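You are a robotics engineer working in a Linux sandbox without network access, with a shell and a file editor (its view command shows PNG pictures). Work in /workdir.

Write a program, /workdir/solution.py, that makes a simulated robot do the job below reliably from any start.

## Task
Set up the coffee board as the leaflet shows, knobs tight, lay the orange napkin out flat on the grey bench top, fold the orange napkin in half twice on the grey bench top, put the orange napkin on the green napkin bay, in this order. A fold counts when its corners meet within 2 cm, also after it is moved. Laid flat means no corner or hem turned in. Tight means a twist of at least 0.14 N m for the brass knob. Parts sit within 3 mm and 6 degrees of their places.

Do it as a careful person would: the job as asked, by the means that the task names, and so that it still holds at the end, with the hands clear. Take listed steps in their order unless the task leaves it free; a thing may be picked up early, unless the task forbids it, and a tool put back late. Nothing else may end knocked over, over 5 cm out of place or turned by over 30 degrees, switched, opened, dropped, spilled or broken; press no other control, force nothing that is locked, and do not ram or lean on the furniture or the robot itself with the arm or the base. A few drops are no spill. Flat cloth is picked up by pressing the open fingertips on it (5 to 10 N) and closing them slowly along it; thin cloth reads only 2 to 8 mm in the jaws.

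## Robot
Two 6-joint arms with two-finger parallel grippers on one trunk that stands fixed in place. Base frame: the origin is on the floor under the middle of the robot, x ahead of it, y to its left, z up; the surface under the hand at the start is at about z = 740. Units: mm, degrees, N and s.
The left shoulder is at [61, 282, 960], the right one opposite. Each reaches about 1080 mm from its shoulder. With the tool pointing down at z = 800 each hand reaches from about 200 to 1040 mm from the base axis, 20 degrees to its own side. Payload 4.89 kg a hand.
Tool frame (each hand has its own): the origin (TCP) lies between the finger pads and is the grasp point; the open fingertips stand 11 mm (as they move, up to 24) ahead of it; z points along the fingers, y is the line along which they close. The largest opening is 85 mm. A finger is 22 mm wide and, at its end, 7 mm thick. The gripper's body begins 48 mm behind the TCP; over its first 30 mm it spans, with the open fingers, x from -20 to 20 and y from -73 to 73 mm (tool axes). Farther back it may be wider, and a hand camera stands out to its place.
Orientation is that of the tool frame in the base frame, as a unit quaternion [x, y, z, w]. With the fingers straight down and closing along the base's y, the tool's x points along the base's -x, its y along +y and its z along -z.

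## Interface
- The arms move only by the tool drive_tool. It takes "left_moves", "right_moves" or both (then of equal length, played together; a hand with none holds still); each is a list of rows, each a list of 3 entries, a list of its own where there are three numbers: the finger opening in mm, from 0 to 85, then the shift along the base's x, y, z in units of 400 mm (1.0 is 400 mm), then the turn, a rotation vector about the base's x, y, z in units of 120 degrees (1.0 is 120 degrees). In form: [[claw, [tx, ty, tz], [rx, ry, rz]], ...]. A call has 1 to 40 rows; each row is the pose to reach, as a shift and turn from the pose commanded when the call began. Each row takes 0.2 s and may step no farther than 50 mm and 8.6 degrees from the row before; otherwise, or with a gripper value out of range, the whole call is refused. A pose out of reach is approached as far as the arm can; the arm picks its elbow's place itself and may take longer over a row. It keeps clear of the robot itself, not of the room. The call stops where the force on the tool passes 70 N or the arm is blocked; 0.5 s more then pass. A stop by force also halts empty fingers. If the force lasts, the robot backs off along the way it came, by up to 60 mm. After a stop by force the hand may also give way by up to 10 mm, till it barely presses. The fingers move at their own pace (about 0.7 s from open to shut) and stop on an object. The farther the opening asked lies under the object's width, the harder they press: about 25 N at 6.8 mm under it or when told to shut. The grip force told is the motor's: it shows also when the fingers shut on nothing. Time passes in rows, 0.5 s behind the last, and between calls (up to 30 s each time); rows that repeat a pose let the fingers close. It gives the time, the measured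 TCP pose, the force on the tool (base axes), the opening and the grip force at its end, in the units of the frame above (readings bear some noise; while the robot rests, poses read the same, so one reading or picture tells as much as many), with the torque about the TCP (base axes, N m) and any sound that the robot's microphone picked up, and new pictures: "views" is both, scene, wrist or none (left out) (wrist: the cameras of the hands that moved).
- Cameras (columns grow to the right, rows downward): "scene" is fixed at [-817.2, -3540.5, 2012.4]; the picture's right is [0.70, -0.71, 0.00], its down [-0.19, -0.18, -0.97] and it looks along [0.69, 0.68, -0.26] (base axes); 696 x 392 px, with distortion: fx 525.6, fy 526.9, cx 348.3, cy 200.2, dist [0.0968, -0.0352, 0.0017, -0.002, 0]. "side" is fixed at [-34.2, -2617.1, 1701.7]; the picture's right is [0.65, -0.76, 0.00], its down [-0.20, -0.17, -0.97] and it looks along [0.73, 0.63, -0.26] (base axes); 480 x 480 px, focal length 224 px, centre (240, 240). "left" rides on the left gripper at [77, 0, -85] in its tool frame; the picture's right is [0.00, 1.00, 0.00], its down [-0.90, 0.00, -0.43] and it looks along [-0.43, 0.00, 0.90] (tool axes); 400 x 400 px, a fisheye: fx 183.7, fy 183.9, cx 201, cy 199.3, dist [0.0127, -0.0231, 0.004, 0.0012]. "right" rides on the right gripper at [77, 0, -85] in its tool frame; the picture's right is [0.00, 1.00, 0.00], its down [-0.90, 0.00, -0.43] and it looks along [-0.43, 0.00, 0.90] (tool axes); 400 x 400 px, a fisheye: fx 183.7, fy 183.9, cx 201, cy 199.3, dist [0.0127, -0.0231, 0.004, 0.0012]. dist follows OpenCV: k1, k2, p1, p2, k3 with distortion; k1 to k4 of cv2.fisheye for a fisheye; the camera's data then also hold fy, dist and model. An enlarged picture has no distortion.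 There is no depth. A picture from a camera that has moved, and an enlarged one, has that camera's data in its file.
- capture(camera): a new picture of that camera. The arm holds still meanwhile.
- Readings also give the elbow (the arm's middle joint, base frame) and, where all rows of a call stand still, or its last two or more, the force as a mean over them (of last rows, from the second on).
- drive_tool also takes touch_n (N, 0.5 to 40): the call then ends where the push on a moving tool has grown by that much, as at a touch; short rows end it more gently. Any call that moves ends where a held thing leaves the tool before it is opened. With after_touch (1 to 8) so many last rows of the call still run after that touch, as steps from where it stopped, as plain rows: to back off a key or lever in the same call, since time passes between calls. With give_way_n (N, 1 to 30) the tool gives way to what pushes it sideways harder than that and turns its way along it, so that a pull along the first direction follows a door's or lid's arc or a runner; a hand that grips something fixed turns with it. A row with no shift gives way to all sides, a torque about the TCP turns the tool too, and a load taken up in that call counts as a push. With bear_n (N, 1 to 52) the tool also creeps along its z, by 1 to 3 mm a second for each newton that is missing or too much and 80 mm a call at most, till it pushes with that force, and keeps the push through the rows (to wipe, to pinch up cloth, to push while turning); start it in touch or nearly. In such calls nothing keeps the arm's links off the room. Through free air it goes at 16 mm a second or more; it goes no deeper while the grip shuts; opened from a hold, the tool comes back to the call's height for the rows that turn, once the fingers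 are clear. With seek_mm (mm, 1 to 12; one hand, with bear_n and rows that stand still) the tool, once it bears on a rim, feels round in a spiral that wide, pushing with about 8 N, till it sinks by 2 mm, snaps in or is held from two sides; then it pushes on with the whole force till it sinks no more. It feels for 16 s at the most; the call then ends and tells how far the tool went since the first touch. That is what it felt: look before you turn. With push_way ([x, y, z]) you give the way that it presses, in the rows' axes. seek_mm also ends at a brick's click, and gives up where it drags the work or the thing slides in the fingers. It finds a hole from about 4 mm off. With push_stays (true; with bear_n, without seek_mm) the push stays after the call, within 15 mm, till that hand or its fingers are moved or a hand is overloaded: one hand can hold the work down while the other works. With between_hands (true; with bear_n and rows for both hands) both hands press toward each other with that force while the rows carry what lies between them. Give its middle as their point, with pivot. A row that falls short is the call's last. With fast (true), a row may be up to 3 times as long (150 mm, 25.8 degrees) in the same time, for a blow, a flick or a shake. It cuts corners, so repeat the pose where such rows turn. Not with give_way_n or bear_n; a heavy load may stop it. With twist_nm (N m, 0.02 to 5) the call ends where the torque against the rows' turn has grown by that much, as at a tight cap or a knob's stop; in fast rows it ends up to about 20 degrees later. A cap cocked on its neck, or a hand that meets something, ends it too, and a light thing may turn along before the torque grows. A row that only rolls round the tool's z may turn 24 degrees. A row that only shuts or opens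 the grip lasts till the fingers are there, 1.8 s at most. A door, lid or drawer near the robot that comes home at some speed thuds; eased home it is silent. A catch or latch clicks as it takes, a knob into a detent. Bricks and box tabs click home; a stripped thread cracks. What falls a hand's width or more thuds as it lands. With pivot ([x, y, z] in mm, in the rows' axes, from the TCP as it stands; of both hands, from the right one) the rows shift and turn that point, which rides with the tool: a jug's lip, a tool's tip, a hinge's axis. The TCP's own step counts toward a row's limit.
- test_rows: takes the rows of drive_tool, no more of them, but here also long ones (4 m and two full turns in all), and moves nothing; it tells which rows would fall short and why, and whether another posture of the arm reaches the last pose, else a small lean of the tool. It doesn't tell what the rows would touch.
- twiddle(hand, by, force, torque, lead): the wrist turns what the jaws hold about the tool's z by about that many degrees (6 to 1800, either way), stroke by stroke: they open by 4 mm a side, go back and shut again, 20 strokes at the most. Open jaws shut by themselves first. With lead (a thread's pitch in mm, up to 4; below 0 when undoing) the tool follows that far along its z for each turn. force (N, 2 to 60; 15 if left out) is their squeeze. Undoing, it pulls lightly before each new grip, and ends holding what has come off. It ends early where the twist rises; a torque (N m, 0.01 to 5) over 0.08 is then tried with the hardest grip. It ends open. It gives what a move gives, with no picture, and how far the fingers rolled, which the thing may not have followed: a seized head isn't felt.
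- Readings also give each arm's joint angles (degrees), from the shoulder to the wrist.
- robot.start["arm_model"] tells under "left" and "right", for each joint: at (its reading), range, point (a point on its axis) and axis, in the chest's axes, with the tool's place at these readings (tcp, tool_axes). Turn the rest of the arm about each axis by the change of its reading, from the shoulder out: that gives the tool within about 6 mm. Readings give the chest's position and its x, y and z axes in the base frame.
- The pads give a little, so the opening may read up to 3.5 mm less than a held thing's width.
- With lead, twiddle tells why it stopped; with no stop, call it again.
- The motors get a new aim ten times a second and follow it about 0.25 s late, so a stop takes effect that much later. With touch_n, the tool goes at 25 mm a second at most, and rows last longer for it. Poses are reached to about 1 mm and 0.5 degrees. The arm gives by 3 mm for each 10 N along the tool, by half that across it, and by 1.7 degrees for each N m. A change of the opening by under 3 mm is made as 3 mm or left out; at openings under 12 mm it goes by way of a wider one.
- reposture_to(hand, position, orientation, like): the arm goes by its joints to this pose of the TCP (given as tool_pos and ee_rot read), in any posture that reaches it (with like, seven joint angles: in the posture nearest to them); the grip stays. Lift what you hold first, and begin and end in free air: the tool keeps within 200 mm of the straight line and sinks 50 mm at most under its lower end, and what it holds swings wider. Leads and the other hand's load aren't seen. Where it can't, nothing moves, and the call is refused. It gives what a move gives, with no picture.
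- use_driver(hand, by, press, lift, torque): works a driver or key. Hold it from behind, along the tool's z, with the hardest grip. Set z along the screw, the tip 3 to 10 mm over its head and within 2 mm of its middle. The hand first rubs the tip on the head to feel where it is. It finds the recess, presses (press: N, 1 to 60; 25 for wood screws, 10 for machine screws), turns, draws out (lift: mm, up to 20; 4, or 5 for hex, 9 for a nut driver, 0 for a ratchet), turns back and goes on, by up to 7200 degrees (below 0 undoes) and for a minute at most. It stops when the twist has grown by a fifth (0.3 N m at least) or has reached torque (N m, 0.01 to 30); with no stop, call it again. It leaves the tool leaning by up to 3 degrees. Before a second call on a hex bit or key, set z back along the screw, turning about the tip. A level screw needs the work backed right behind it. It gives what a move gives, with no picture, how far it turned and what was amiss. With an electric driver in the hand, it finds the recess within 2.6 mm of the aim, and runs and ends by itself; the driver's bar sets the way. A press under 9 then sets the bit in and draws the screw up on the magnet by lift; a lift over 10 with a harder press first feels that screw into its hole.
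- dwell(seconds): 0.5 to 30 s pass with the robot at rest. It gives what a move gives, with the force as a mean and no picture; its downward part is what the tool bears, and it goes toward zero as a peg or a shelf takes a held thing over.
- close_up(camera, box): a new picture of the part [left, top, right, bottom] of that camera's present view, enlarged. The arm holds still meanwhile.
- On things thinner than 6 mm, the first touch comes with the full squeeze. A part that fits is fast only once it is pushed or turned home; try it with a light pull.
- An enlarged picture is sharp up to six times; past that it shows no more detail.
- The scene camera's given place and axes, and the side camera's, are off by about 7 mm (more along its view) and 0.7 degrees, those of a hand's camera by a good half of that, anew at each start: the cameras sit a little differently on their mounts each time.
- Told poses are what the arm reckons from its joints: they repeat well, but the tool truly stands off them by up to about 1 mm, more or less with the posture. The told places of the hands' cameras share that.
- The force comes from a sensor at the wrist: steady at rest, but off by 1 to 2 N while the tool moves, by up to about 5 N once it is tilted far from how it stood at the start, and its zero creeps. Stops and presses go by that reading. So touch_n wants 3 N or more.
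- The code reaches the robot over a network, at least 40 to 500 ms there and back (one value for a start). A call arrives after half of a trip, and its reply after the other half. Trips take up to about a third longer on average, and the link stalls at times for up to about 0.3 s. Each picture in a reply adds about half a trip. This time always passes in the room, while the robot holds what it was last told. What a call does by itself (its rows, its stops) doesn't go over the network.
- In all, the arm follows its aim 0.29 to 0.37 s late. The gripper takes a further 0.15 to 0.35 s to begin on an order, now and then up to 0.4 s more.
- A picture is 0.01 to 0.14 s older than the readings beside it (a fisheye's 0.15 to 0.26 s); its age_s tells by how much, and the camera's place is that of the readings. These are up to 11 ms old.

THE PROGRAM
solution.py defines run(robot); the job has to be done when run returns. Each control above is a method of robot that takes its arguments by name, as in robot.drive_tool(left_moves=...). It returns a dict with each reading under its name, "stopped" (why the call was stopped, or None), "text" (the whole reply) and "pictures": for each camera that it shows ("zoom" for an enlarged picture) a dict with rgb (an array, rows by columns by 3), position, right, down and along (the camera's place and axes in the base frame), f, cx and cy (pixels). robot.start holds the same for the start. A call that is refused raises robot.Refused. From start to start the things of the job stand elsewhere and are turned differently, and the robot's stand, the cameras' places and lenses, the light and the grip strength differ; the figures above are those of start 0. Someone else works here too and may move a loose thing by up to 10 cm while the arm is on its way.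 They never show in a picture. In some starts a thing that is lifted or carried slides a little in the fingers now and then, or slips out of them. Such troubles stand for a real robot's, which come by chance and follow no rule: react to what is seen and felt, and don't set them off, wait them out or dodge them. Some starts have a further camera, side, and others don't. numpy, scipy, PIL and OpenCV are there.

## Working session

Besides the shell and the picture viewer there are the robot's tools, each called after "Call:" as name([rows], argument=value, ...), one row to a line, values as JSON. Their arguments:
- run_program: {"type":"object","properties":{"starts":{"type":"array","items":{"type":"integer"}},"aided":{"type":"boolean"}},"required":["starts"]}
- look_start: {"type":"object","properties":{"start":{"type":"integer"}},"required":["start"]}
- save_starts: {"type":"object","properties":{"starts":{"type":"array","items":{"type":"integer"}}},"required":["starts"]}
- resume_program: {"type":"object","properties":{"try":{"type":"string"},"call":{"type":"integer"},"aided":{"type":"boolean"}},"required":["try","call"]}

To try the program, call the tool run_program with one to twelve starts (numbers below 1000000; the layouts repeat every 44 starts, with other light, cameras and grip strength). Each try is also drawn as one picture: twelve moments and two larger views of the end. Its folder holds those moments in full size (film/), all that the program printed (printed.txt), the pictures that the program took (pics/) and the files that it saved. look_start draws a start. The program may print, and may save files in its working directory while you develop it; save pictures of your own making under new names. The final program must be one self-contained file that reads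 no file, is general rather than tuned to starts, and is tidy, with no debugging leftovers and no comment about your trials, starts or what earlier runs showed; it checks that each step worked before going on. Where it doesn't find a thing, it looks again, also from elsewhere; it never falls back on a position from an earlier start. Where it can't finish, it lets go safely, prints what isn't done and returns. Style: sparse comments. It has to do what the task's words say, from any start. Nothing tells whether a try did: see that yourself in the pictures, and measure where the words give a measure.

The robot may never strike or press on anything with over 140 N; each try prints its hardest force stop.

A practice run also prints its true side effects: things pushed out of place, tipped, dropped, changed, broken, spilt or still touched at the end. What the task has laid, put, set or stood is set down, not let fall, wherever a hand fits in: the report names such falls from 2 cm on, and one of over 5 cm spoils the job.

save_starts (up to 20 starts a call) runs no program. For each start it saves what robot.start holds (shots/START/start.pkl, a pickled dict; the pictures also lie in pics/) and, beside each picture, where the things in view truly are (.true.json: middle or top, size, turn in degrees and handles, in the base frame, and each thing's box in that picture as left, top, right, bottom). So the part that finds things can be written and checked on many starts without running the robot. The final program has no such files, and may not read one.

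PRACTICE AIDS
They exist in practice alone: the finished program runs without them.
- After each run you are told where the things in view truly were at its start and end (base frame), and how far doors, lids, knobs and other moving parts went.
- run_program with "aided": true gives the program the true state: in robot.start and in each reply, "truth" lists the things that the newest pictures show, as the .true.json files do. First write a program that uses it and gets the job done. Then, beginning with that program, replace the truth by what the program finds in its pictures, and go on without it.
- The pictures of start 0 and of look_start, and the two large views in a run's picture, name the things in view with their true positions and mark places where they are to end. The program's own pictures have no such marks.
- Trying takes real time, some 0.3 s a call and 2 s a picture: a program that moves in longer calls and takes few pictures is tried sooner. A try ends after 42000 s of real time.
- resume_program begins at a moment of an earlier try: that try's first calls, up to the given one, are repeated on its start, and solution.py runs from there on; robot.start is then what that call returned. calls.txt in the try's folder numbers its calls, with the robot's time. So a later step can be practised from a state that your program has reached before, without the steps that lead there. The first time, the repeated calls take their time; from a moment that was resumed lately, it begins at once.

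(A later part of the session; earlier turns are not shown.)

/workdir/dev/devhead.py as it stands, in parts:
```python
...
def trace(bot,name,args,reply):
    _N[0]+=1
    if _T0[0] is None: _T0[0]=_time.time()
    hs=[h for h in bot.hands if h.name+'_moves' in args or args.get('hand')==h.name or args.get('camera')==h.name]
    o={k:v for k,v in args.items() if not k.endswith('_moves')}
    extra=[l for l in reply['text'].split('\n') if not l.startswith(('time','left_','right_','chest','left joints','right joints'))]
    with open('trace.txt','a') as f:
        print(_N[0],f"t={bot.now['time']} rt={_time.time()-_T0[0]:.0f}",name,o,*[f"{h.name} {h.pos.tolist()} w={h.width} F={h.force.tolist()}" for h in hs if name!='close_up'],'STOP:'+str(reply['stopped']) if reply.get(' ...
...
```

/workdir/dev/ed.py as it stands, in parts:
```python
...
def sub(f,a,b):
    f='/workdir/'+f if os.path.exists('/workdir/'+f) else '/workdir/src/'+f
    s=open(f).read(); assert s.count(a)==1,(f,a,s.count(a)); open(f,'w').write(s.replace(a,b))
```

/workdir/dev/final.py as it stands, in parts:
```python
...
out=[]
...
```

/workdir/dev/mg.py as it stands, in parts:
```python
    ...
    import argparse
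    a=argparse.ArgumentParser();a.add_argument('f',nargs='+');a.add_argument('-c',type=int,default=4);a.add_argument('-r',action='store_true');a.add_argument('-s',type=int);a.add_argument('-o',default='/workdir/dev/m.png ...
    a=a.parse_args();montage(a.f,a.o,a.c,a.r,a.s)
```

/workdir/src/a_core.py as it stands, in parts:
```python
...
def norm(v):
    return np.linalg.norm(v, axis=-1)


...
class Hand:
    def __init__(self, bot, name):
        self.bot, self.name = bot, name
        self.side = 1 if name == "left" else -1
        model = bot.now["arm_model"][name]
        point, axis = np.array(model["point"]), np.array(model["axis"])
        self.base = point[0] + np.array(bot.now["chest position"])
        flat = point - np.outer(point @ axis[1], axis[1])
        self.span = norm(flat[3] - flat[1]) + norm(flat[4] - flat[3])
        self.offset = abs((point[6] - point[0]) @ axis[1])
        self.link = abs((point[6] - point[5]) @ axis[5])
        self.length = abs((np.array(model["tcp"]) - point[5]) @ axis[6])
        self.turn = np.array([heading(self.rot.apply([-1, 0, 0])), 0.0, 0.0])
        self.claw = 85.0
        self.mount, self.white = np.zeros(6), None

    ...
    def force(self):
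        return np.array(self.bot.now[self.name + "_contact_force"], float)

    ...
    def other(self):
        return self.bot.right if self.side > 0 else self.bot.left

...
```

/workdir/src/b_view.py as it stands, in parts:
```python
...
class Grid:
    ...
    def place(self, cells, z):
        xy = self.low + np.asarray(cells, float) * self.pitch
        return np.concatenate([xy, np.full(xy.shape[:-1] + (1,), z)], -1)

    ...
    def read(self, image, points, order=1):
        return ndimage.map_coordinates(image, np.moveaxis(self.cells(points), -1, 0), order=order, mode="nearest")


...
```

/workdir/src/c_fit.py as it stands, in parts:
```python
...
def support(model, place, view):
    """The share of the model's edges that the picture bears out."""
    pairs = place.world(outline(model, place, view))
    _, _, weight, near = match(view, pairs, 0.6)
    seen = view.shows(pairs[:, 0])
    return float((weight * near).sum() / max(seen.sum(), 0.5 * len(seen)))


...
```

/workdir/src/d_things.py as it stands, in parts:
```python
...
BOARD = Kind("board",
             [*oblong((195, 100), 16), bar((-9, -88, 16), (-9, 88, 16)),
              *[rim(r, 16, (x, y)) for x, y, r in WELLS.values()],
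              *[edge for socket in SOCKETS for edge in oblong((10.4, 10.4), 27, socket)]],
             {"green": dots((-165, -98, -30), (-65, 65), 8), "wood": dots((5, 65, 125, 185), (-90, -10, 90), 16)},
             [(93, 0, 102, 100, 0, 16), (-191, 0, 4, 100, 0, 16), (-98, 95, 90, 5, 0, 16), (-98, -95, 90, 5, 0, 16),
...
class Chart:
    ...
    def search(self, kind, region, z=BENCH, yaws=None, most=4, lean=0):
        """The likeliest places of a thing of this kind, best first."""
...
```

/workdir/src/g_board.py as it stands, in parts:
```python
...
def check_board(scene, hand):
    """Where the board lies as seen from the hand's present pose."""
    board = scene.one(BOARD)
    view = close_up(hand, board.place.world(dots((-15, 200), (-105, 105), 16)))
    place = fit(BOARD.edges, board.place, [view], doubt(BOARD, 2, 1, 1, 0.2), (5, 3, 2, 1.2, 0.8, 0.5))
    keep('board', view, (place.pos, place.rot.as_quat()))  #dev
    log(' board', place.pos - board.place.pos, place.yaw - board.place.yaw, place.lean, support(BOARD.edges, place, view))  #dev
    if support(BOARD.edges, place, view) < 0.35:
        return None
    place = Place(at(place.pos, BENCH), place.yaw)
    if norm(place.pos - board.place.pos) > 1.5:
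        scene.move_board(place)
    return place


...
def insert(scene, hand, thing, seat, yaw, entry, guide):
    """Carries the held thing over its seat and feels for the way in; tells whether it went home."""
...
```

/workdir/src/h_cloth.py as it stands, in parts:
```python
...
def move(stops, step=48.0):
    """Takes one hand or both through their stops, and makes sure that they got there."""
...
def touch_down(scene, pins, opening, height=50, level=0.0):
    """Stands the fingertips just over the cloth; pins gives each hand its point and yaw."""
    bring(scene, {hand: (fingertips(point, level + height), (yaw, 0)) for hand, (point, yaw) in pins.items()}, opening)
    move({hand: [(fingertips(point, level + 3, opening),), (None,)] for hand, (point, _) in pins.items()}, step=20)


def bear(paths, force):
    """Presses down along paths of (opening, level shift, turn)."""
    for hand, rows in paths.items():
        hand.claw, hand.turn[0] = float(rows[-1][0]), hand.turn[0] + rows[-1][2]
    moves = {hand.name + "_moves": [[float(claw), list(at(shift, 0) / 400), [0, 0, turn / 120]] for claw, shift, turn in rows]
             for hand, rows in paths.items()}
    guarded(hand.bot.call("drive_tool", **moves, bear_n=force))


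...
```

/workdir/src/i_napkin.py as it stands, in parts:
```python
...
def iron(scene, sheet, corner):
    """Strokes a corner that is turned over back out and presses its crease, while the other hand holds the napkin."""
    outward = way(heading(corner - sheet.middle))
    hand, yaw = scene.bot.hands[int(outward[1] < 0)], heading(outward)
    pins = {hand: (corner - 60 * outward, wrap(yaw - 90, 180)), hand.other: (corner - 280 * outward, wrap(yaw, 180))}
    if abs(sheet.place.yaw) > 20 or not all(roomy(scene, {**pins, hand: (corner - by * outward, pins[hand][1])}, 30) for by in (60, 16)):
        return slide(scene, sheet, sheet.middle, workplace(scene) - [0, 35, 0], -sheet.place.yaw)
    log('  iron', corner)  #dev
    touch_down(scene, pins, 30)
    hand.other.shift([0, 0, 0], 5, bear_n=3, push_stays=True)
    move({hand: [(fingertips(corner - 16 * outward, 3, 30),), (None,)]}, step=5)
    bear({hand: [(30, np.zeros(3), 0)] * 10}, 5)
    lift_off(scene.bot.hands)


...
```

```bash
cd /workdir; cp -r src /tmp/src085; cat > /tmp/e.py <<'E'
import sys; sys.path.insert(0,'/workdir/dev')
from ed import sub
sub('src/g_board.py','''    if support(BOARD.edges, place, view) < 0.35:
        return None''','''    if support(BOARD.edges, place, view) < (0.22 if norm(place.pos - board.place.pos) < 2.5 else 0.35):
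        return None''')
sub('src/a_core.py','''        self.claw = 85.0
''','''        self.claw, self.tare = 85.0, 0.0
''')
sub('src/h_cloth.py','''for hand, (point, yaw) in pins.items()}, opening)
    move(''','''for hand, (point, yaw) in pins.items()}, opening)
    for hand in pins:
        hand.tare = (hand.tare + np.clip(hand.force[2], -1.5, 4)) / 2  # the force sensor's zero creeps
    move(''')
sub('src/h_cloth.py','''bear_n=force))''','''bear_n=force + np.mean([hand.tare for hand in paths])))''')
sub('src/i_napkin.py','''bear_n=3, push_stays''','''bear_n=3 + hand.other.tare, push_stays''')
E
python3 /tmp/e.py; cat dev/ed.py; grep -n "bear(" src/*.py | cut -c1-200; cat dev/final.py
cat > /tmp/t3.py <<'E'
import re,glob,numpy as np
for d in sorted(glob.glob('runs/085_start*')+glob.glob('runs/075_start*')):
    T=open(d+'/trace.txt').read().splitlines(); out={'left':[],'right':[]}
    for l in T:
        m=re.search(r't=(\S+)',l)
        for h,p,f in re.findall(r'(left|right) (\[.*?\]) w=\S+ F=(\[.*?\])',l):
            if abs(eval(p)[2]-1040)<2: out[h].append((float(m[1]),eval(f)[2]))
    print(d[5:],*[ (h,[round(float(np.mean([f for t,f in o if a<t<a+500] or [np.nan])),1) for a in range(900,3400,500)]) for h,o in out.items()])
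E
python3 /tmp/t3.py
```

```text
import os
def sub(f,a,b):
    f='/workdir/'+f if os.path.exists('/workdir/'+f) else '/workdir/src/'+f
    s=open(f).read(); assert s.count(a)==1,(f,a,s.count(a)); open(f,'w').write(s.replace(a,b))
src/h_cloth.py:219:def bear(paths, force):
src/h_cloth.py:264:        bear({hand: [(80, moved(spot, share) - moved(spot, shares[0]), turn * (share - shares[0])) for share in shares]}, 4)
src/h_cloth.py:273:    bear({hand: [(16, point - path[0], turn) for point, turn in zip(path, turns)] for hand, path in zip(hands, paths)}, 5)
src/h_cloth.py:284:        bear({hand: [(80, s * shift, 0) for s in ramp(norm(shift) / 11)]}, 4)
src/h_cloth.py:307:    bear({hand: [(claw, inward[hand] * (opening - claw) * creep, 0) for claw in claws] for hand in nips}, force)
src/i_napkin.py:97:    bear({hand: [(claw, way(hand.turn[0] + 90 * hand.side) * claw / 2, 0) for claw in claws] for hand in bot.hands}, 4)
src/i_napkin.py:138:    bear({hand: [(30, np.zeros(3), 0)] * 10}, 5)
src/i_napkin.py:372:            bear({hand: [(16, np.zeros(3), 0)] * 5}, 5)
import glob,re,ast,builtins
out=[]
for f in sorted(glob.glob('/workdir/src/*.py')):
    out.append('\n'.join(l for l in open(f).read().split('\n') if not l.rstrip().endswith('#dev')).strip('\n'))
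s='\n\n\n'.join(out)+'\n'
t=ast.parse(s)
defined={n.id for n in ast.walk(t) if isinstance(n,ast.Name) and isinstance(n.ctx,ast.Store)}|{n.name for n in ast.walk(t) if isinstance(n,(ast.FunctionDef,ast.ClassDef,ast.ExceptHandler))}|{a.arg for a in ast.walk(t) if isinstance(a,ast.arg)}|{(a.asname or a.name) for a in ast.walk(t) if isinstance(a,ast.alias)}
used={n.id for n in ast.walk(t) if isinstance(n,ast.Name) and isinstance(n.ctx,ast.Load)}|{n.attr for n in ast.walk(t) if isinstance(n,ast.Attribute)}
print('undefined',{n.id for n in ast.walk(t) if isinstance(n,ast.Name)}-defined-set(dir(builtins)))
print('unused',defined-used)
for fn in [n for n in ast.walk(t) if isinstance(n,ast.FunctionDef)]:
    st={n.id for n in ast.walk(fn) if isinstance(n,ast.Name) and isinstance(n.ctx,ast.Store)}|{n.name for n in ast.walk(fn) if isinstance(n,ast.ExceptHandler) and n.name}|{a.arg for a in fn.args.args}
    ld={n.id for n in ast.walk(fn) if isinstance(n,ast.Name) and isinstance(n.ctx,ast.Load)}
    if st-ld-{'_','self'}: print(' unused in',fn.name,st-ld-{'_','self'})
print(len(s.split('\n')),'lines; longest',max(map(len,s.split('\n'))))
open('/workdir/solution.py','w').write(s)
075_start113 ('left', [-0.3, -0.5, -0.4, -0.4, nan]) ('right', [-1.3, -1.2, -0.9, -1.2, nan])
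075_start119 ('left', [0.5, 0.4, nan, nan, nan]) ('right', [-0.4, 0.2, nan, nan, nan])
075_start120 ('left', [0.1, 0.3, nan, nan, nan]) ('right', [-0.4, 0.0, nan, nan, nan])
075_start121 ('left', [-0.4, -0.8, nan, nan, nan]) ('right', [0.8, 1.6, nan, nan, nan])
075_start123 ('left', [nan, nan, nan, nan, nan]) ('right', [nan, nan, nan, nan, nan])
075_start125 ('left', [2.0, 1.1, 1.0, 0.9, 1.2]) ('right', [-0.8, -0.9, -1.1, -1.5, -1.6])
075_start126 ('left', [0.6, 0.5, nan, nan, nan]) ('right', [-0.1, -0.1, nan, nan, nan])
075_start128 ('left', [0.3, 0.6, nan, nan, nan]) ('right', [-0.6, -0.6, nan, nan, nan])
075_start129 ('left', [-0.6, -0.5, nan, nan, nan]) ('right', [0.4, 0.9, nan, nan, nan])
075_start132 ('left', [-0.1, 0.1, nan, nan, nan]) ('right', [-0.4, 0.1, nan, nan, nan])
075_start133 ('left', [-0.1, nan, nan, nan, nan]) ('right', [0.6, nan, nan, nan, nan])
075_start134 ('left', [0.3, nan, nan, nan, nan]) ('right', [0.3, nan, nan, nan, nan])
085_start115 ('left', [-0.4, -0.5, -0.4, nan, nan]) ('right', [-0.5, -0.5, -0.9, nan, nan])
085_start123 ('left', [0.5, 0.6, 0.8, nan, nan]) ('right', [-1.0, -1.3, -1.8, nan, nan])
085_start125 ('left', [2.0, 1.3, nan, nan, nan]) ('right', [-0.7, -0.9, nan, nan, nan])
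085_start136 ('left', [-0.2, 0.3, 0.2, 0.2, nan]) ('right', [-0.7, -0.8, -0.5, -0.6, nan])
085_start139 ('left', [-0.0, 0.4, nan, nan, nan]) ('right', [-0.2, -0.6, nan, nan, nan])
085_start141 ('left', [0.8, 1.0, 1.3, 1.4, 1.4]) ('right', [-0.4, 0.2, 0.4, 0.3, 0.3])
085_start142 ('left', [-0.2, 0.4, 0.3, nan, nan]) ('right', [-0.6, -1.3, -1.6, nan, nan])
085_start145 ('left', [-0.5, -0.3, nan, nan, nan]) ('right', [-1.0, -1.0, nan, nan, nan])
085_start146 ('left', [0.4, 0.5, nan, nan, nan]) ('right', [-0.6, -0.9, nan, nan, nan])
085_start147 ('left', [nan, nan, nan, nan, nan]) ('right', [nan, nan, nan, nan, nan])
085_start148 ('left', [-0.9, -0.9, -0.8, nan, nan]) ('right', [0.1, 0.3, 0.6, nan, nan])
085_start149 ('left', [0.7, 0.6, 0.8, nan, nan]) ('right', [-0.8, -1.0, -1.3, nan, nan])
```

```bash
cd /workdir; sed -i 's/turn \* (share - shares\[0\])) for share in shares\]}, 4)/turn * (share - shares[0])) for share in shares]}, 4.5)/' src/h_cloth.py; grep -n "4.5)" src/h_cloth.py | cut -c1-60; python3 dev/final.py
cp -r src /workdir/dev/src086
```

```text
264:        bear({hand: [(80, moved(spot, share) - moved(spo
undefined set()
unused {None, '__init__', '__mul__', '_'}
 unused in settle {'hand'}
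2596 lines; longest 151
```

Call:
run_program(starts=[150,151,152,153,154,155,156,157,158,159,160,161])

```text
start 150: the program ran to its end; ended at 1424 s after 617 calls; force stops 0; side effects: none; picture: runs/086_start150/film.png
truly, at the start (base frame, mm): coffee board middle [702.0, 273.0, 753.0], turned -92.0 degrees; stand bridge middle [778.0, -58.0, 745.0], turned -74.0 degrees; coffee dripper middle [480.0, 211.0, 771.0], turned -81.0 degrees; stand post middle [887.0, -139.0, 811.0], turned -94.0 degrees; stand post middle [883.0, -194.0, 811.0], turned -94.0 degrees; mesh filter middle [490.0, 313.0, 762.0], turned 177.0 degrees; enamel mug middle [538.0, 416.0, 770.0], turned 157.0 degrees; sugar pot middle [591.0, 572.0, 760.0], turned 47.0 degrees; milk pot middle [492.0, 9.0, 767.0], turned -77.0 degrees; small water glass middle [535.0, 90.0, 771.0], turned 38.0 degrees; sugar pot lid middle [496.0, 545.0, 752.0], turned -80.0 degrees; brass knob middle [699.0, -274.0, 748.0], turned -136.0 degrees; brass knob middle [726.0, -416.0, 748.0], turned -128.0 degrees; orange napkin middle [615.0, -65.0, 756.0], its own corners [[711.0, 20.0, 741.0], [697.0, -45.0, 747.0], [512.0, -111.0, 741.0], [579.0, -64.0, 764.0]], 28% lying open; grey bench top top [780.0, 100.0, 740.0], turned -90.0 degrees; green napkin bay top [705.0, 371.0, 748.0], turned -92.0 degrees
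truly, at the end (base frame, mm): coffee board middle [702.0, 273.0, 753.0], turned -92.0 degrees; stand bridge middle [748.0, 179.0, 863.0], turned 89.0 degrees; coffee dripper middle [748.0, 179.0, 887.0], turned -6.0 degrees; stand post middle [749.0, 237.0, 813.0], turned 176.0 degrees; stand post middle [746.0, 122.0, 813.0], turned -94.0 degrees; mesh filter middle [747.0, 180.0, 898.0], turned -155.0 degrees; enamel mug middle [737.0, 180.0, 778.0], turned -91.0 degrees; sugar pot middle [643.0, 244.0, 768.0], turned 0.0 degrees; milk pot middle [641.0, 179.0, 775.0], turned -62.0 degrees; small water glass middle [640.0, 117.0, 779.0], turned 109.0 degrees; sugar pot lid middle [643.0, 244.0, 793.0], turned -158.0 degrees; brass knob middle [746.0, 122.0, 876.0], turned -105.0 degrees; brass knob middle [749.0, 237.0, 876.0], turned -142.0 degrees; orange napkin middle [708.0, 369.0, 751.0], its own corners [[649.0, 437.0, 752.0], [649.0, 433.0, 749.0], [651.0, 431.0, 754.0], [648.0, 439.0, 753.0]], 26% lying open; grey bench top top [780.0, 100.0, 740.0], turned -90.0 degrees; green napkin bay top [705.0, 371.0, 748.0], turned -92.0 degrees

start 151: the program ran to its end; ended at 1764 s after 683 calls; force stops 0; side effects: none; picture: runs/086_start151/film.png
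truly, at the start (base frame, mm): coffee board middle [693.0, 238.0, 753.0], turned -89.0 degrees; stand bridge middle [783.0, -132.0, 745.0], turned -90.0 degrees; coffee dripper middle [512.0, 146.0, 771.0], turned -13.0 degrees; stand post middle [900.0, -172.0, 811.0], turned -79.0 degrees; stand post middle [910.0, -227.0, 811.0], turned -79.0 degrees; mesh filter middle [518.0, 275.0, 762.0], turned -69.0 degrees; enamel mug middle [618.0, 486.0, 770.0], turned -93.0 degrees; sugar pot middle [484.0, 596.0, 760.0], turned -166.0 degrees; milk pot middle [577.0, -10.0, 767.0], turned -172.0 degrees; small water glass middle [482.0, -81.0, 771.0], turned 4.0 degrees; sugar pot lid middle [492.0, 377.0, 752.0], turned -64.0 degrees; brass knob middle [790.0, -397.0, 748.0], turned 159.0 degrees; brass knob middle [737.0, -352.0, 748.0], turned 141.0 degrees; orange napkin middle [607.0, -170.0, 755.0], its own corners [[696.0, -72.0, 743.0], [691.0, -127.0, 741.0], [513.0, -254.0, 741.0], [579.0, -130.0, 766.0]], 27% lying open; grey bench top top [780.0, 50.0, 740.0], turned -90.0 degrees; green napkin bay top [691.0, 336.0, 748.0], turned -89.0 degrees
truly, at the end (base frame, mm): coffee board middle [693.0, 239.0, 753.0], turned -89.0 degrees; stand bridge middle [742.0, 147.0, 863.0], turned 91.0 degrees; coffee dripper middle [743.0, 147.0, 887.0], turned -12.0 degrees; stand post middle [741.0, 205.0, 813.0], turned 0.0 degrees; stand post middle [744.0, 90.0, 813.0], turned -91.0 degrees; mesh filter middle [744.0, 147.0, 898.0], turned -104.0 degrees; enamel mug middle [732.0, 148.0, 778.0], turned -89.0 degrees; sugar pot middle [636.0, 206.0, 768.0], turned 151.0 degrees; milk pot middle [637.0, 141.0, 775.0], turned -95.0 degrees; small water glass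 middle [638.0, 79.0, 779.0], turned 101.0 degrees; sugar pot lid middle [636.0, 206.0, 793.0], turned -137.0 degrees; brass knob middle [741.0, 205.0, 876.0], turned 177.0 degrees; brass knob middle [744.0, 90.0, 876.0], turned 90.0 degrees; orange napkin middle [685.0, 336.0, 752.0], its own corners [[630.0, 401.0, 752.0], [631.0, 402.0, 752.0], [644.0, 401.0, 754.0], [630.0, 401.0, 754.0]], 24% lying open; grey bench top top [780.0, 50.0, 740.0], turned -90.0 degrees; green napkin bay top [690.0, 337.0, 748.0], turned -89.0 degrees

start 152: the program ran to its end; ended at 1675 s after 731 calls; force stops 0; side effects: none; picture: runs/086_start152/film.png
truly, at the start (base frame, mm): coffee board middle [749.0, 391.0, 753.0], turned -90.0 degrees; stand bridge middle [680.0, -189.0, 745.0], turned -160.0 degrees; coffee dripper middle [811.0, 129.0, 771.0], turned -158.0 degrees; stand post middle [847.0, -27.0, 811.0], turned -96.0 degrees; stand post middle [841.0, -83.0, 811.0], turned -96.0 degrees; mesh filter middle [566.0, 350.0, 762.0], turned -5.0 degrees; enamel mug middle [588.0, 703.0, 770.0], turned 175.0 degrees; sugar pot middle [586.0, 556.0, 760.0], turned -42.0 degrees; milk pot middle [546.0, 193.0, 767.0], turned -66.0 degrees; small water glass middle [520.0, 106.0, 771.0], turned 75.0 degrees; sugar pot lid middle [711.0, 676.0, 752.0], turned -81.0 degrees; brass knob middle [916.0, -54.0, 748.0], turned 138.0 degrees; brass knob middle [737.0, -95.0, 748.0], turned -62.0 degrees; orange napkin middle [650.0, 26.0, 756.0], its own corners [[739.0, 126.0, 742.0], [740.0, 66.0, 742.0], [562.0, -29.0, 741.0], [629.0, 58.0, 759.0]], 31% lying open; grey bench top top [830.0, 200.0, 740.0], turned -90.0 degrees; green napkin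 bay top [749.0, 489.0, 748.0], turned -90.0 degrees
truly, at the end (base frame, mm): coffee board middle [749.0, 391.0, 753.0], turned -90.0 degrees; stand bridge middle [798.0, 300.0, 863.0], turned 90.0 degrees; coffee dripper middle [797.0, 300.0, 887.0], turned 142.0 degrees; stand post middle [797.0, 356.0, 813.0], turned 178.0 degrees; stand post middle [798.0, 241.0, 813.0], turned -92.0 degrees; mesh filter middle [797.0, 299.0, 898.0], turned -39.0 degrees; enamel mug middle [786.0, 299.0, 778.0], turned -90.0 degrees; sugar pot middle [692.0, 359.0, 768.0], turned -88.0 degrees; milk pot middle [691.0, 295.0, 775.0], turned -65.0 degrees; small water glass middle [692.0, 233.0, 779.0], turned 150.0 degrees; sugar pot lid middle [692.0, 359.0, 793.0], turned -156.0 degrees; brass knob middle [797.0, 356.0, 876.0], turned 70.0 degrees; brass knob middle [798.0, 241.0, 876.0], turned -71.0 degrees; orange napkin middle [746.0, 492.0, 752.0], its own corners [[694.0, 556.0, 754.0], [686.0, 556.0, 758.0], [684.0, 555.0, 759.0], [684.0, 556.0, 749.0]], 26% lying open; grey bench top top [830.0, 200.0, 740.0], turned -90.0 degrees; green napkin bay top [749.0, 489.0, 748.0], turned -90.0 degrees

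start 153: the program ran to its end; ended at 1531 s after 576 calls; force stops 0; side effects: none; picture: runs/086_start153/film.png
truly, at the start (base frame, mm): coffee board middle [696.0, 433.0, 753.0], turned -95.0 degrees; stand bridge middle [760.0, 121.0, 745.0], turned -80.0 degrees; coffee dripper middle [522.0, 335.0, 771.0], turned -90.0 degrees; stand post middle [857.0, -15.0, 811.0], turned -94.0 degrees; stand post middle [854.0, -71.0, 811.0], turned -94.0 degrees; mesh filter middle [520.0, 425.0, 762.0], turned -90.0 degrees; enamel mug middle [521.0, 520.0, 770.0], turned -87.0 degrees; sugar pot middle [606.0, 718.0, 760.0], turned -10.0 degrees; milk pot middle [452.0, 173.0, 767.0], turned -97.0 degrees; small water glass middle [633.0, 154.0, 771.0], turned 49.0 degrees; sugar pot lid middle [506.0, 620.0, 752.0], turned 19.0 degrees; brass knob middle [783.0, -235.0, 748.0], turned -157.0 degrees; brass knob middle [650.0, -146.0, 748.0], turned -46.0 degrees; orange napkin middle [613.0, -10.0, 757.0], its own corners [[696.0, 83.0, 743.0], [698.0, 35.0, 741.0], [524.0, -41.0, 741.0], [591.0, -25.0, 745.0]], 26% lying open; grey bench top top [780.0, 200.0, 740.0], turned -90.0 degrees; green napkin bay top [704.0, 530.0, 748.0], turned -95.0 degrees
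truly, at the end (base frame, mm): coffee board middle [695.0, 432.0, 753.0], turned -95.0 degrees; stand bridge middle [735.0, 336.0, 863.0], turned 85.0 degrees; coffee dripper middle [735.0, 336.0, 887.0], turned -20.0 degrees; stand post middle [740.0, 393.0, 813.0], turned 173.0 degrees; stand post middle [730.0, 279.0, 813.0], turned -97.0 degrees; mesh filter middle [734.0, 336.0, 898.0], turned -20.0 degrees; enamel mug middle [724.0, 337.0, 778.0], turned -95.0 degrees; sugar pot middle [634.0, 405.0, 768.0], turned -30.0 degrees; milk pot middle [628.0, 341.0, 775.0], turned -57.0 degrees; small water glass middle [623.0, 280.0, 779.0], turned 163.0 degrees; sugar pot lid middle [634.0, 405.0, 793.0], turned -60.0 degrees; brass knob middle [740.0, 393.0, 876.0], turned -145.0 degrees; brass knob middle [730.0, 279.0, 876.0], turned -15.0 degrees; orange napkin middle [704.0, 528.0, 751.0], its own corners [[638.0, 592.0, 750.0], [641.0, 592.0, 751.0], [647.0, 595.0, 757.0], [645.0, 594.0, 757.0]], 27% lying open; grey bench top top [780.0, 200.0, 740.0], turned -90.0 degrees; green napkin bay top [704.0, 530.0, 748.0], turned -95.0 degrees

start 154: the program ran to its end; ended at 1455 s after 584 calls; force stops 0; side effects: none; picture: runs/086_start154/film.png
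truly, at the start (base frame, mm): coffee board middle [722.0, 378.0, 753.0], turned -90.0 degrees; stand bridge middle [762.0, 44.0, 745.0], turned -81.0 degrees; coffee dripper middle [547.0, 310.0, 771.0], turned -30.0 degrees; stand post middle [832.0, -84.0, 811.0], turned -78.0 degrees; stand post middle [844.0, -139.0, 811.0], turned -78.0 degrees; mesh filter middle [517.0, 449.0, 762.0], turned -59.0 degrees; enamel mug middle [562.0, 569.0, 770.0], turned -81.0 degrees; sugar pot middle [637.0, 694.0, 760.0], turned 116.0 degrees; milk pot middle [480.0, 99.0, 767.0], turned -71.0 degrees; small water glass middle [560.0, 151.0, 771.0], turned -170.0 degrees; sugar pot lid middle [474.0, 597.0, 752.0], turned -77.0 degrees; brass knob middle [763.0, -190.0, 748.0], turned 135.0 degrees; brass knob middle [968.0, -264.0, 748.0], turned -151.0 degrees; orange napkin middle [594.0, -11.0, 754.0], its own corners [[664.0, 91.0, 741.0], [677.0, 43.0, 741.0], [515.0, -85.0, 741.0], [475.0, 2.0, 741.0]], 35% lying open; grey bench top top [780.0, 200.0, 740.0], turned -90.0 degrees; green napkin bay top [722.0, 476.0, 748.0], turned -90.0 degrees
truly, at the end (base frame, mm): coffee board middle [722.0, 377.0, 753.0], turned -90.0 degrees; stand bridge middle [771.0, 284.0, 863.0], turned -90.0 degrees; coffee dripper middle [770.0, 285.0, 887.0], turned -30.0 degrees; stand post middle [770.0, 342.0, 813.0], turned -2.0 degrees; stand post middle [770.0, 227.0, 813.0], turned -92.0 degrees; mesh filter middle [770.0, 284.0, 898.0], turned -13.0 degrees; enamel mug middle [759.0, 285.0, 778.0], turned -89.0 degrees; sugar pot middle [664.0, 345.0, 768.0], turned 71.0 degrees; milk pot middle [663.0, 281.0, 775.0], turned -131.0 degrees; small water glass middle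 [664.0, 219.0, 779.0], turned -96.0 degrees; sugar pot lid middle [664.0, 345.0, 793.0], turned -152.0 degrees; brass knob middle [770.0, 342.0, 876.0], turned 135.0 degrees; brass knob middle [770.0, 227.0, 876.0], turned -117.0 degrees; orange napkin middle [721.0, 475.0, 752.0], its own corners [[669.0, 545.0, 756.0], [667.0, 542.0, 760.0], [671.0, 543.0, 749.0], [669.0, 543.0, 751.0]], 26% lying open; grey bench top top [780.0, 200.0, 740.0], turned -90.0 degrees; green napkin bay top [722.0, 475.0, 748.0], turned -90.0 degrees

start 155: the program ran to its end; ended at 1941 s after 871 calls; force stops 0; side effects: none; picture: runs/086_start155/film.png
truly, at the start (base frame, mm): coffee board middle [714.0, 397.0, 753.0], turned -88.0 degrees; stand bridge middle [776.0, 78.0, 745.0], turned 95.0 degrees; coffee dripper middle [516.0, 315.0, 771.0], turned -98.0 degrees; stand post middle [750.0, -65.0, 811.0], turned -69.0 degrees; stand post middle [770.0, -117.0, 811.0], turned -69.0 degrees; mesh filter middle [544.0, 422.0, 762.0], turned -96.0 degrees; enamel mug middle [536.0, 528.0, 770.0], turned -175.0 degrees; sugar pot middle [555.0, 756.0, 760.0], turned -44.0 degrees; milk pot middle [550.0, 164.0, 767.0], turned 42.0 degrees; small water glass middle [467.0, 207.0, 771.0], turned 161.0 degrees; sugar pot lid middle [693.0, 707.0, 752.0], turned -139.0 degrees; brass knob middle [702.0, -181.0, 748.0], turned 100.0 degrees; brass knob middle [507.0, 4.0, 748.0], turned 44.0 degrees; orange napkin middle [590.0, 12.0, 754.0], its own corners [[681.0, 116.0, 743.0], [679.0, 46.0, 741.0], [477.0, -45.0, 750.0], [578.0, 31.0, 783.0]], 31% lying open; grey bench top top [780.0, 200.0, 740.0], turned -90.0 degrees; green napkin bay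 top [711.0, 495.0, 748.0], turned -88.0 degrees
truly, at the end (base frame, mm): coffee board middle [715.0, 397.0, 753.0], turned -88.0 degrees; stand bridge middle [766.0, 305.0, 863.0], turned 92.0 degrees; coffee dripper middle [766.0, 306.0, 887.0], turned -142.0 degrees; stand post middle [764.0, 364.0, 813.0], turned 1.0 degrees; stand post middle [768.0, 248.0, 813.0], turned -88.0 degrees; mesh filter middle [766.0, 306.0, 898.0], turned -154.0 degrees; enamel mug middle [756.0, 306.0, 778.0], turned -90.0 degrees; sugar pot middle [657.0, 362.0, 768.0], turned -82.0 degrees; milk pot middle [660.0, 298.0, 775.0], turned 134.0 degrees; small water glass middle [662.0, 236.0, 779.0], turned -136.0 degrees; sugar pot lid middle [657.0, 362.0, 793.0], turned -67.0 degrees; brass knob middle [764.0, 364.0, 876.0], turned 32.0 degrees; brass knob middle [738.0, -16.0, 748.0], turned -34.0 degrees; orange napkin middle [714.0, 492.0, 751.0], its own corners [[657.0, 557.0, 751.0], [654.0, 557.0, 749.0], [655.0, 559.0, 749.0], [655.0, 562.0, 750.0]], 26% lying open; grey bench top top [780.0, 200.0, 740.0], turned -90.0 degrees; green napkin bay top [711.0, 495.0, 748.0], turned -88.0 degrees

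start 156: the program ran to its end; ended at 1453 s after 584 calls; force stops 0; side effects: none; picture: runs/086_start156/film.png
truly, at the start (base frame, mm): coffee board middle [749.0, 267.0, 753.0], turned -90.0 degrees; stand bridge middle [810.0, -28.0, 745.0], turned -88.0 degrees; coffee dripper middle [590.0, 209.0, 771.0], turned -93.0 degrees; stand post middle [832.0, -187.0, 811.0], turned -90.0 degrees; stand post middle [831.0, -243.0, 811.0], turned -90.0 degrees; mesh filter middle [584.0, 341.0, 762.0], turned 161.0 degrees; enamel mug middle [587.0, 473.0, 770.0], turned -102.0 degrees; sugar pot middle [674.0, 584.0, 760.0], turned 85.0 degrees; milk pot middle [520.0, 126.0, 767.0], turned 22.0 degrees; small water glass middle [593.0, 71.0, 771.0], turned 14.0 degrees; sugar pot lid middle [527.0, 607.0, 752.0], turned 170.0 degrees; brass knob middle [848.0, -417.0, 748.0], turned -52.0 degrees; brass knob middle [671.0, -206.0, 748.0], turned -169.0 degrees; orange napkin middle [606.0, -141.0, 755.0], its own corners [[685.0, -40.0, 741.0], [691.0, -94.0, 741.0], [519.0, -211.0, 741.0], [487.0, -120.0, 741.0]], 34% lying open; grey bench top top [830.0, 100.0, 740.0], turned -90.0 degrees; green napkin bay top [749.0, 365.0, 748.0], turned -90.0 degrees
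truly, at the end (base frame, mm): coffee board middle [748.0, 268.0, 753.0], turned -90.0 degrees; stand bridge middle [796.0, 176.0, 863.0], turned -90.0 degrees; coffee dripper middle [797.0, 176.0, 887.0], turned -123.0 degrees; stand post middle [796.0, 232.0, 813.0], turned -91.0 degrees; stand post middle [796.0, 118.0, 813.0], turned -93.0 degrees; mesh filter middle [796.0, 175.0, 898.0], turned 176.0 degrees; enamel mug middle [786.0, 175.0, 778.0], turned -90.0 degrees; sugar pot middle [691.0, 237.0, 768.0], turned 39.0 degrees; milk pot middle [690.0, 172.0, 775.0], turned 97.0 degrees; small water glass middle [689.0, 110.0, 779.0], turned 75.0 degrees; sugar pot lid middle [691.0, 237.0, 793.0], turned 95.0 degrees; brass knob middle [796.0, 232.0, 876.0], turned -54.0 degrees; brass knob middle [796.0, 118.0, 876.0], turned -133.0 degrees; orange napkin middle [750.0, 363.0, 751.0], its own corners [[685.0, 430.0, 749.0], [686.0, 424.0, 755.0], [690.0, 431.0, 751.0], [685.0, 424.0, 751.0]], 25% lying open; grey bench top top [830.0, 100.0, 740.0], turned -90.0 degrees; green napkin bay top [749.0, 366.0, 748.0], turned -90.0 degrees

start 157: the program ran to its end; ended at 1994 s after 770 calls; force stops 0; side effects: none; picture: runs/086_start157/film.png
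truly, at the start (base frame, mm): coffee board middle [705.0, 390.0, 753.0], turned -90.0 degrees; stand bridge middle [731.0, -316.0, 745.0], turned -54.0 degrees; coffee dripper middle [495.0, 183.0, 771.0], turned -141.0 degrees; stand post middle [693.0, -42.0, 811.0], turned -116.0 degrees; stand post middle [669.0, -93.0, 811.0], turned -116.0 degrees; mesh filter middle [537.0, 492.0, 762.0], turned -106.0 degrees; enamel mug middle [643.0, 686.0, 770.0], turned 140.0 degrees; sugar pot middle [551.0, 736.0, 760.0], turned -76.0 degrees; milk pot middle [471.0, 51.0, 767.0], turned 143.0 degrees; small water glass middle [727.0, 105.0, 771.0], turned -21.0 degrees; sugar pot lid middle [507.0, 621.0, 752.0], turned -59.0 degrees; brass knob middle [980.0, -10.0, 748.0], turned -103.0 degrees; brass knob middle [598.0, -136.0, 748.0], turned -95.0 degrees; orange napkin middle [597.0, 5.0, 754.0], its own corners [[694.0, 94.0, 741.0], [690.0, 33.0, 746.0], [506.0, -65.0, 741.0], [510.0, 68.0, 741.0]], 38% lying open; grey bench top top [780.0, 200.0, 740.0], turned -90.0 degrees; green napkin bay top [705.0, 488.0, 748.0], turned -90.0 degrees
truly, at the end (base frame, mm): coffee board middle [705.0, 391.0, 753.0], turned -90.0 degrees; stand bridge middle [754.0, 298.0, 863.0], turned -90.0 degrees; coffee dripper middle [754.0, 298.0, 887.0], turned -140.0 degrees; stand post middle [753.0, 356.0, 813.0], turned 178.0 degrees; stand post middle [754.0, 241.0, 813.0], turned -92.0 degrees; mesh filter middle [754.0, 299.0, 898.0], turned -76.0 degrees; enamel mug middle [743.0, 299.0, 778.0], turned -90.0 degrees; sugar pot middle [648.0, 359.0, 768.0], turned -121.0 degrees; milk pot middle [647.0, 295.0, 775.0], turned -141.0 degrees; small water glass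 middle [648.0, 232.0, 779.0], turned 9.0 degrees; sugar pot lid middle [648.0, 359.0, 793.0], turned -134.0 degrees; brass knob middle [753.0, 356.0, 876.0], turned -98.0 degrees; brass knob middle [754.0, 241.0, 876.0], turned -67.0 degrees; orange napkin middle [694.0, 495.0, 752.0], its own corners [[636.0, 560.0, 755.0], [628.0, 555.0, 749.0], [630.0, 553.0, 750.0], [637.0, 563.0, 750.0]], 26% lying open; grey bench top top [780.0, 200.0, 740.0], turned -90.0 degrees; green napkin bay top [705.0, 489.0, 748.0], turned -90.0 degrees

start 158: the program ran to its end; ended at 1513 s after 603 calls; force stops 0; side effects: none; picture: runs/086_start158/film.png
truly, at the start (base frame, mm): coffee board middle [717.0, 333.0, 753.0], turned -92.0 degrees; stand bridge middle [765.0, 10.0, 745.0], turned -109.0 degrees; coffee dripper middle [542.0, 231.0, 771.0], turned 178.0 degrees; stand post middle [724.0, -137.0, 811.0], turned -91.0 degrees; stand post middle [724.0, -193.0, 811.0], turned -91.0 degrees; mesh filter middle [513.0, 358.0, 762.0], turned 104.0 degrees; enamel mug middle [487.0, 481.0, 770.0], turned -77.0 degrees; sugar pot middle [643.0, 611.0, 760.0], turned 114.0 degrees; milk pot middle [461.0, 62.0, 767.0], turned 94.0 degrees; small water glass middle [563.0, 100.0, 771.0], turned 107.0 degrees; sugar pot lid middle [465.0, 640.0, 752.0], turned 93.0 degrees; brass knob middle [567.0, -188.0, 748.0], turned -153.0 degrees; brass knob middle [943.0, -181.0, 748.0], turned 61.0 degrees; orange napkin middle [556.0, -26.0, 755.0], its own corners [[641.0, 70.0, 742.0], [638.0, -5.0, 741.0], [458.0, -118.0, 775.0], [521.0, -45.0, 754.0]], 30% lying open; grey bench top top [780.0, 150.0, 740.0], turned -90.0 degrees; green napkin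 bay top [721.0, 431.0, 748.0], turned -92.0 degrees
truly, at the end (base frame, mm): coffee board middle [717.0, 333.0, 753.0], turned -92.0 degrees; stand bridge middle [761.0, 238.0, 863.0], turned -92.0 degrees; coffee dripper middle [761.0, 238.0, 887.0], turned -155.0 degrees; stand post middle [763.0, 296.0, 813.0], turned 176.0 degrees; stand post middle [759.0, 181.0, 813.0], turned -95.0 degrees; mesh filter middle [761.0, 238.0, 898.0], turned 163.0 degrees; enamel mug middle [750.0, 239.0, 778.0], turned -93.0 degrees; sugar pot middle [658.0, 304.0, 768.0], turned 66.0 degrees; milk pot middle [655.0, 240.0, 775.0], turned 167.0 degrees; small water glass middle [652.0, 177.0, 779.0], turned -136.0 degrees; sugar pot lid middle [658.0, 304.0, 793.0], turned 15.0 degrees; brass knob middle [759.0, 181.0, 876.0], turned -137.0 degrees; brass knob middle [763.0, 296.0, 876.0], turned 46.0 degrees; orange napkin middle [719.0, 432.0, 752.0], its own corners [[663.0, 497.0, 761.0], [657.0, 496.0, 760.0], [654.0, 490.0, 756.0], [660.0, 497.0, 762.0]], 27% lying open; grey bench top top [780.0, 150.0, 740.0], turned -90.0 degrees; green napkin bay top [721.0, 431.0, 748.0], turned -92.0 degrees

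start 159: the program ran to its end; ended at 1702 s after 634 calls; force stops 0; side effects: none; picture: runs/086_start159/film.png
truly, at the start (base frame, mm): coffee board middle [700.0, 322.0, 753.0], turned -92.0 degrees; stand bridge middle [735.0, 36.0, 745.0], turned -91.0 degrees; coffee dripper middle [530.0, 275.0, 771.0], turned 85.0 degrees; stand post middle [794.0, -129.0, 811.0], turned -107.0 degrees; stand post middle [778.0, -182.0, 811.0], turned -107.0 degrees; mesh filter middle [538.0, 372.0, 762.0], turned -94.0 degrees; enamel mug middle [522.0, 479.0, 770.0], turned -172.0 degrees; sugar pot middle [583.0, 611.0, 760.0], turned -131.0 degrees; milk pot middle [487.0, 122.0, 767.0], turned -98.0 degrees; small water glass middle [555.0, 145.0, 771.0], turned -90.0 degrees; sugar pot lid middle [437.0, 485.0, 752.0], turned 47.0 degrees; brass knob middle [717.0, -78.0, 748.0], turned 11.0 degrees; brass knob middle [614.0, -142.0, 748.0], turned 95.0 degrees; orange napkin middle [572.0, -43.0, 754.0], its own corners [[661.0, 52.0, 741.0], [661.0, -3.0, 746.0], [495.0, -97.0, 741.0], [487.0, -12.0, 741.0]], 35% lying open; grey bench top top [780.0, 150.0, 740.0], turned -90.0 degrees; green napkin bay top [704.0, 420.0, 748.0], turned -92.0 degrees
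truly, at the end (base frame, mm): coffee board middle [700.0, 322.0, 753.0], turned -92.0 degrees; stand bridge middle [745.0, 228.0, 863.0], turned -91.0 degrees; coffee dripper middle [745.0, 229.0, 887.0], turned 12.0 degrees; stand post middle [747.0, 285.0, 813.0], turned 177.0 degrees; stand post middle [743.0, 171.0, 813.0], turned -92.0 degrees; mesh filter middle [745.0, 229.0, 898.0], turned -111.0 degrees; enamel mug middle [735.0, 228.0, 778.0], turned -92.0 degrees; sugar pot middle [641.0, 292.0, 768.0], turned 174.0 degrees; milk pot middle [639.0, 228.0, 775.0], turned -69.0 degrees; small water glass middle [637.0, 166.0, 779.0], turned -32.0 degrees; sugar pot lid middle [641.0, 293.0, 793.0], turned -30.0 degrees; brass knob middle [747.0, 285.0, 876.0], turned -171.0 degrees; brass knob middle [743.0, 171.0, 876.0], turned 136.0 degrees; orange napkin middle [701.0, 420.0, 751.0], its own corners [[645.0, 488.0, 752.0], [641.0, 488.0, 749.0], [643.0, 489.0, 750.0], [642.0, 488.0, 751.0]], 26% lying open; grey bench top top [780.0, 150.0, 740.0], turned -90.0 degrees; green napkin bay top [704.0, 420.0, 748.0], turned -92.0 degrees

start 160: the program ran to its end; ended at 1458 s after 590 calls; force stops 0; side effects: none; picture: runs/086_start160/film.png
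truly, at the start (base frame, mm): coffee board middle [717.0, 329.0, 753.0], turned -89.0 degrees; stand bridge middle [742.0, 47.0, 745.0], turned -89.0 degrees; coffee dripper middle [500.0, 270.0, 771.0], turned -85.0 degrees; stand post middle [701.0, -101.0, 811.0], turned -85.0 degrees; stand post middle [706.0, -157.0, 811.0], turned -85.0 degrees; mesh filter middle [508.0, 368.0, 762.0], turned -87.0 degrees; enamel mug middle [507.0, 490.0, 770.0], turned -89.0 degrees; sugar pot middle [598.0, 584.0, 760.0], turned 24.0 degrees; milk pot middle [552.0, 145.0, 767.0], turned -64.0 degrees; small water glass middle [463.0, 63.0, 771.0], turned -132.0 degrees; sugar pot lid middle [508.0, 654.0, 752.0], turned 160.0 degrees; brass knob middle [873.0, -166.0, 748.0], turned -151.0 degrees; brass knob middle [757.0, -276.0, 748.0], turned -86.0 degrees; orange napkin middle [570.0, -61.0, 758.0], its own corners [[668.0, 22.0, 741.0], [655.0, -30.0, 742.0], [460.0, -106.0, 741.0], [473.0, -28.0, 741.0]], 28% lying open; grey bench top top [780.0, 150.0, 740.0], turned -90.0 degrees; green napkin bay top [716.0, 427.0, 748.0], turned -89.0 degrees
truly, at the end (base frame, mm): coffee board middle [717.0, 330.0, 753.0], turned -89.0 degrees; stand bridge middle [767.0, 237.0, 863.0], turned 91.0 degrees; coffee dripper middle [767.0, 237.0, 887.0], turned -144.0 degrees; stand post middle [766.0, 295.0, 813.0], turned -1.0 degrees; stand post middle [767.0, 180.0, 813.0], turned -92.0 degrees; mesh filter middle [766.0, 238.0, 898.0], turned -41.0 degrees; enamel mug middle [756.0, 238.0, 778.0], turned -89.0 degrees; sugar pot middle [659.0, 298.0, 768.0], turned 25.0 degrees; milk pot middle [661.0, 233.0, 775.0], turned -19.0 degrees; small water glass middle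 [661.0, 171.0, 779.0], turned -42.0 degrees; sugar pot lid middle [659.0, 298.0, 793.0], turned 86.0 degrees; brass knob middle [767.0, 180.0, 876.0], turned -177.0 degrees; brass knob middle [766.0, 295.0, 876.0], turned -91.0 degrees; orange napkin middle [718.0, 423.0, 752.0], its own corners [[660.0, 492.0, 755.0], [660.0, 492.0, 754.0], [657.0, 489.0, 749.0], [657.0, 489.0, 755.0]], 26% lying open; grey bench top top [780.0, 150.0, 740.0], turned -90.0 degrees; green napkin bay top [716.0, 428.0, 748.0], turned -89.0 degrees

start 161: the program ran to its end; ended at 853 s after 376 calls; force stops 0; side effects: none; picture: runs/086_start161/film.png
truly, at the start (base frame, mm): coffee board middle [702.0, 349.0, 753.0], turned -89.0 degrees; stand bridge middle [741.0, -9.0, 745.0], turned -87.0 degrees; coffee dripper middle [535.0, 274.0, 771.0], turned -93.0 degrees; stand post middle [865.0, -134.0, 811.0], turned -120.0 degrees; stand post middle [837.0, -183.0, 811.0], turned -120.0 degrees; mesh filter middle [539.0, 372.0, 762.0], turned -83.0 degrees; enamel mug middle [465.0, 476.0, 770.0], turned -17.0 degrees; sugar pot middle [655.0, 628.0, 760.0], turned -67.0 degrees; milk pot middle [510.0, 138.0, 767.0], turned -172.0 degrees; small water glass middle [589.0, 104.0, 771.0], turned 97.0 degrees; sugar pot lid middle [576.0, 647.0, 752.0], turned 43.0 degrees; brass knob middle [669.0, -205.0, 748.0], turned 49.0 degrees; brass knob middle [952.0, 13.0, 748.0], turned 174.0 degrees; orange napkin middle [576.0, -95.0, 757.0], its own corners [[661.0, 1.0, 741.0], [658.0, -54.0, 741.0], [486.0, -174.0, 741.0], [561.0, -94.0, 763.0]], 30% lying open; grey bench top top [780.0, 150.0, 740.0], turned -90.0 degrees; green napkin bay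 top [701.0, 447.0, 748.0], turned -89.0 degrees
truly, at the end (base frame, mm): coffee board middle [702.0, 350.0, 753.0], turned -89.0 degrees; stand bridge middle [751.0, 258.0, 863.0], turned -90.0 degrees; coffee dripper middle [535.0, 274.0, 771.0], turned -93.0 degrees; stand post middle [750.0, 315.0, 813.0], turned -89.0 degrees; stand post middle [751.0, 200.0, 813.0], turned -89.0 degrees; mesh filter middle [539.0, 372.0, 762.0], turned -83.0 degrees; enamel mug middle [740.0, 258.0, 778.0], turned -90.0 degrees; sugar pot middle [655.0, 628.0, 760.0], turned -67.0 degrees; milk pot middle [510.0, 138.0, 767.0], turned -172.0 degrees; small water glass middle [589.0, 104.0, 771.0], turned 97.0 degrees; brass knob middle [750.0, 175.0, 764.0], turned -13.0 degrees; orange napkin middle [576.0, -95.0, 757.0], its own corners [[661.0, 1.0, 741.0], [658.0, -54.0, 741.0], [486.0, -174.0, 741.0], [561.0, -94.0, 763.0]], 30% lying open; grey bench top top [780.0, 150.0, 740.0], turned -90.0 degrees; green napkin bay top [701.0, 448.0, 748.0], turned -89.0 degrees
Not done: setting up the coffee board, laying the napkin flat, folding it twice and putting it on its bay (the knob is not to be found on the bench).
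```

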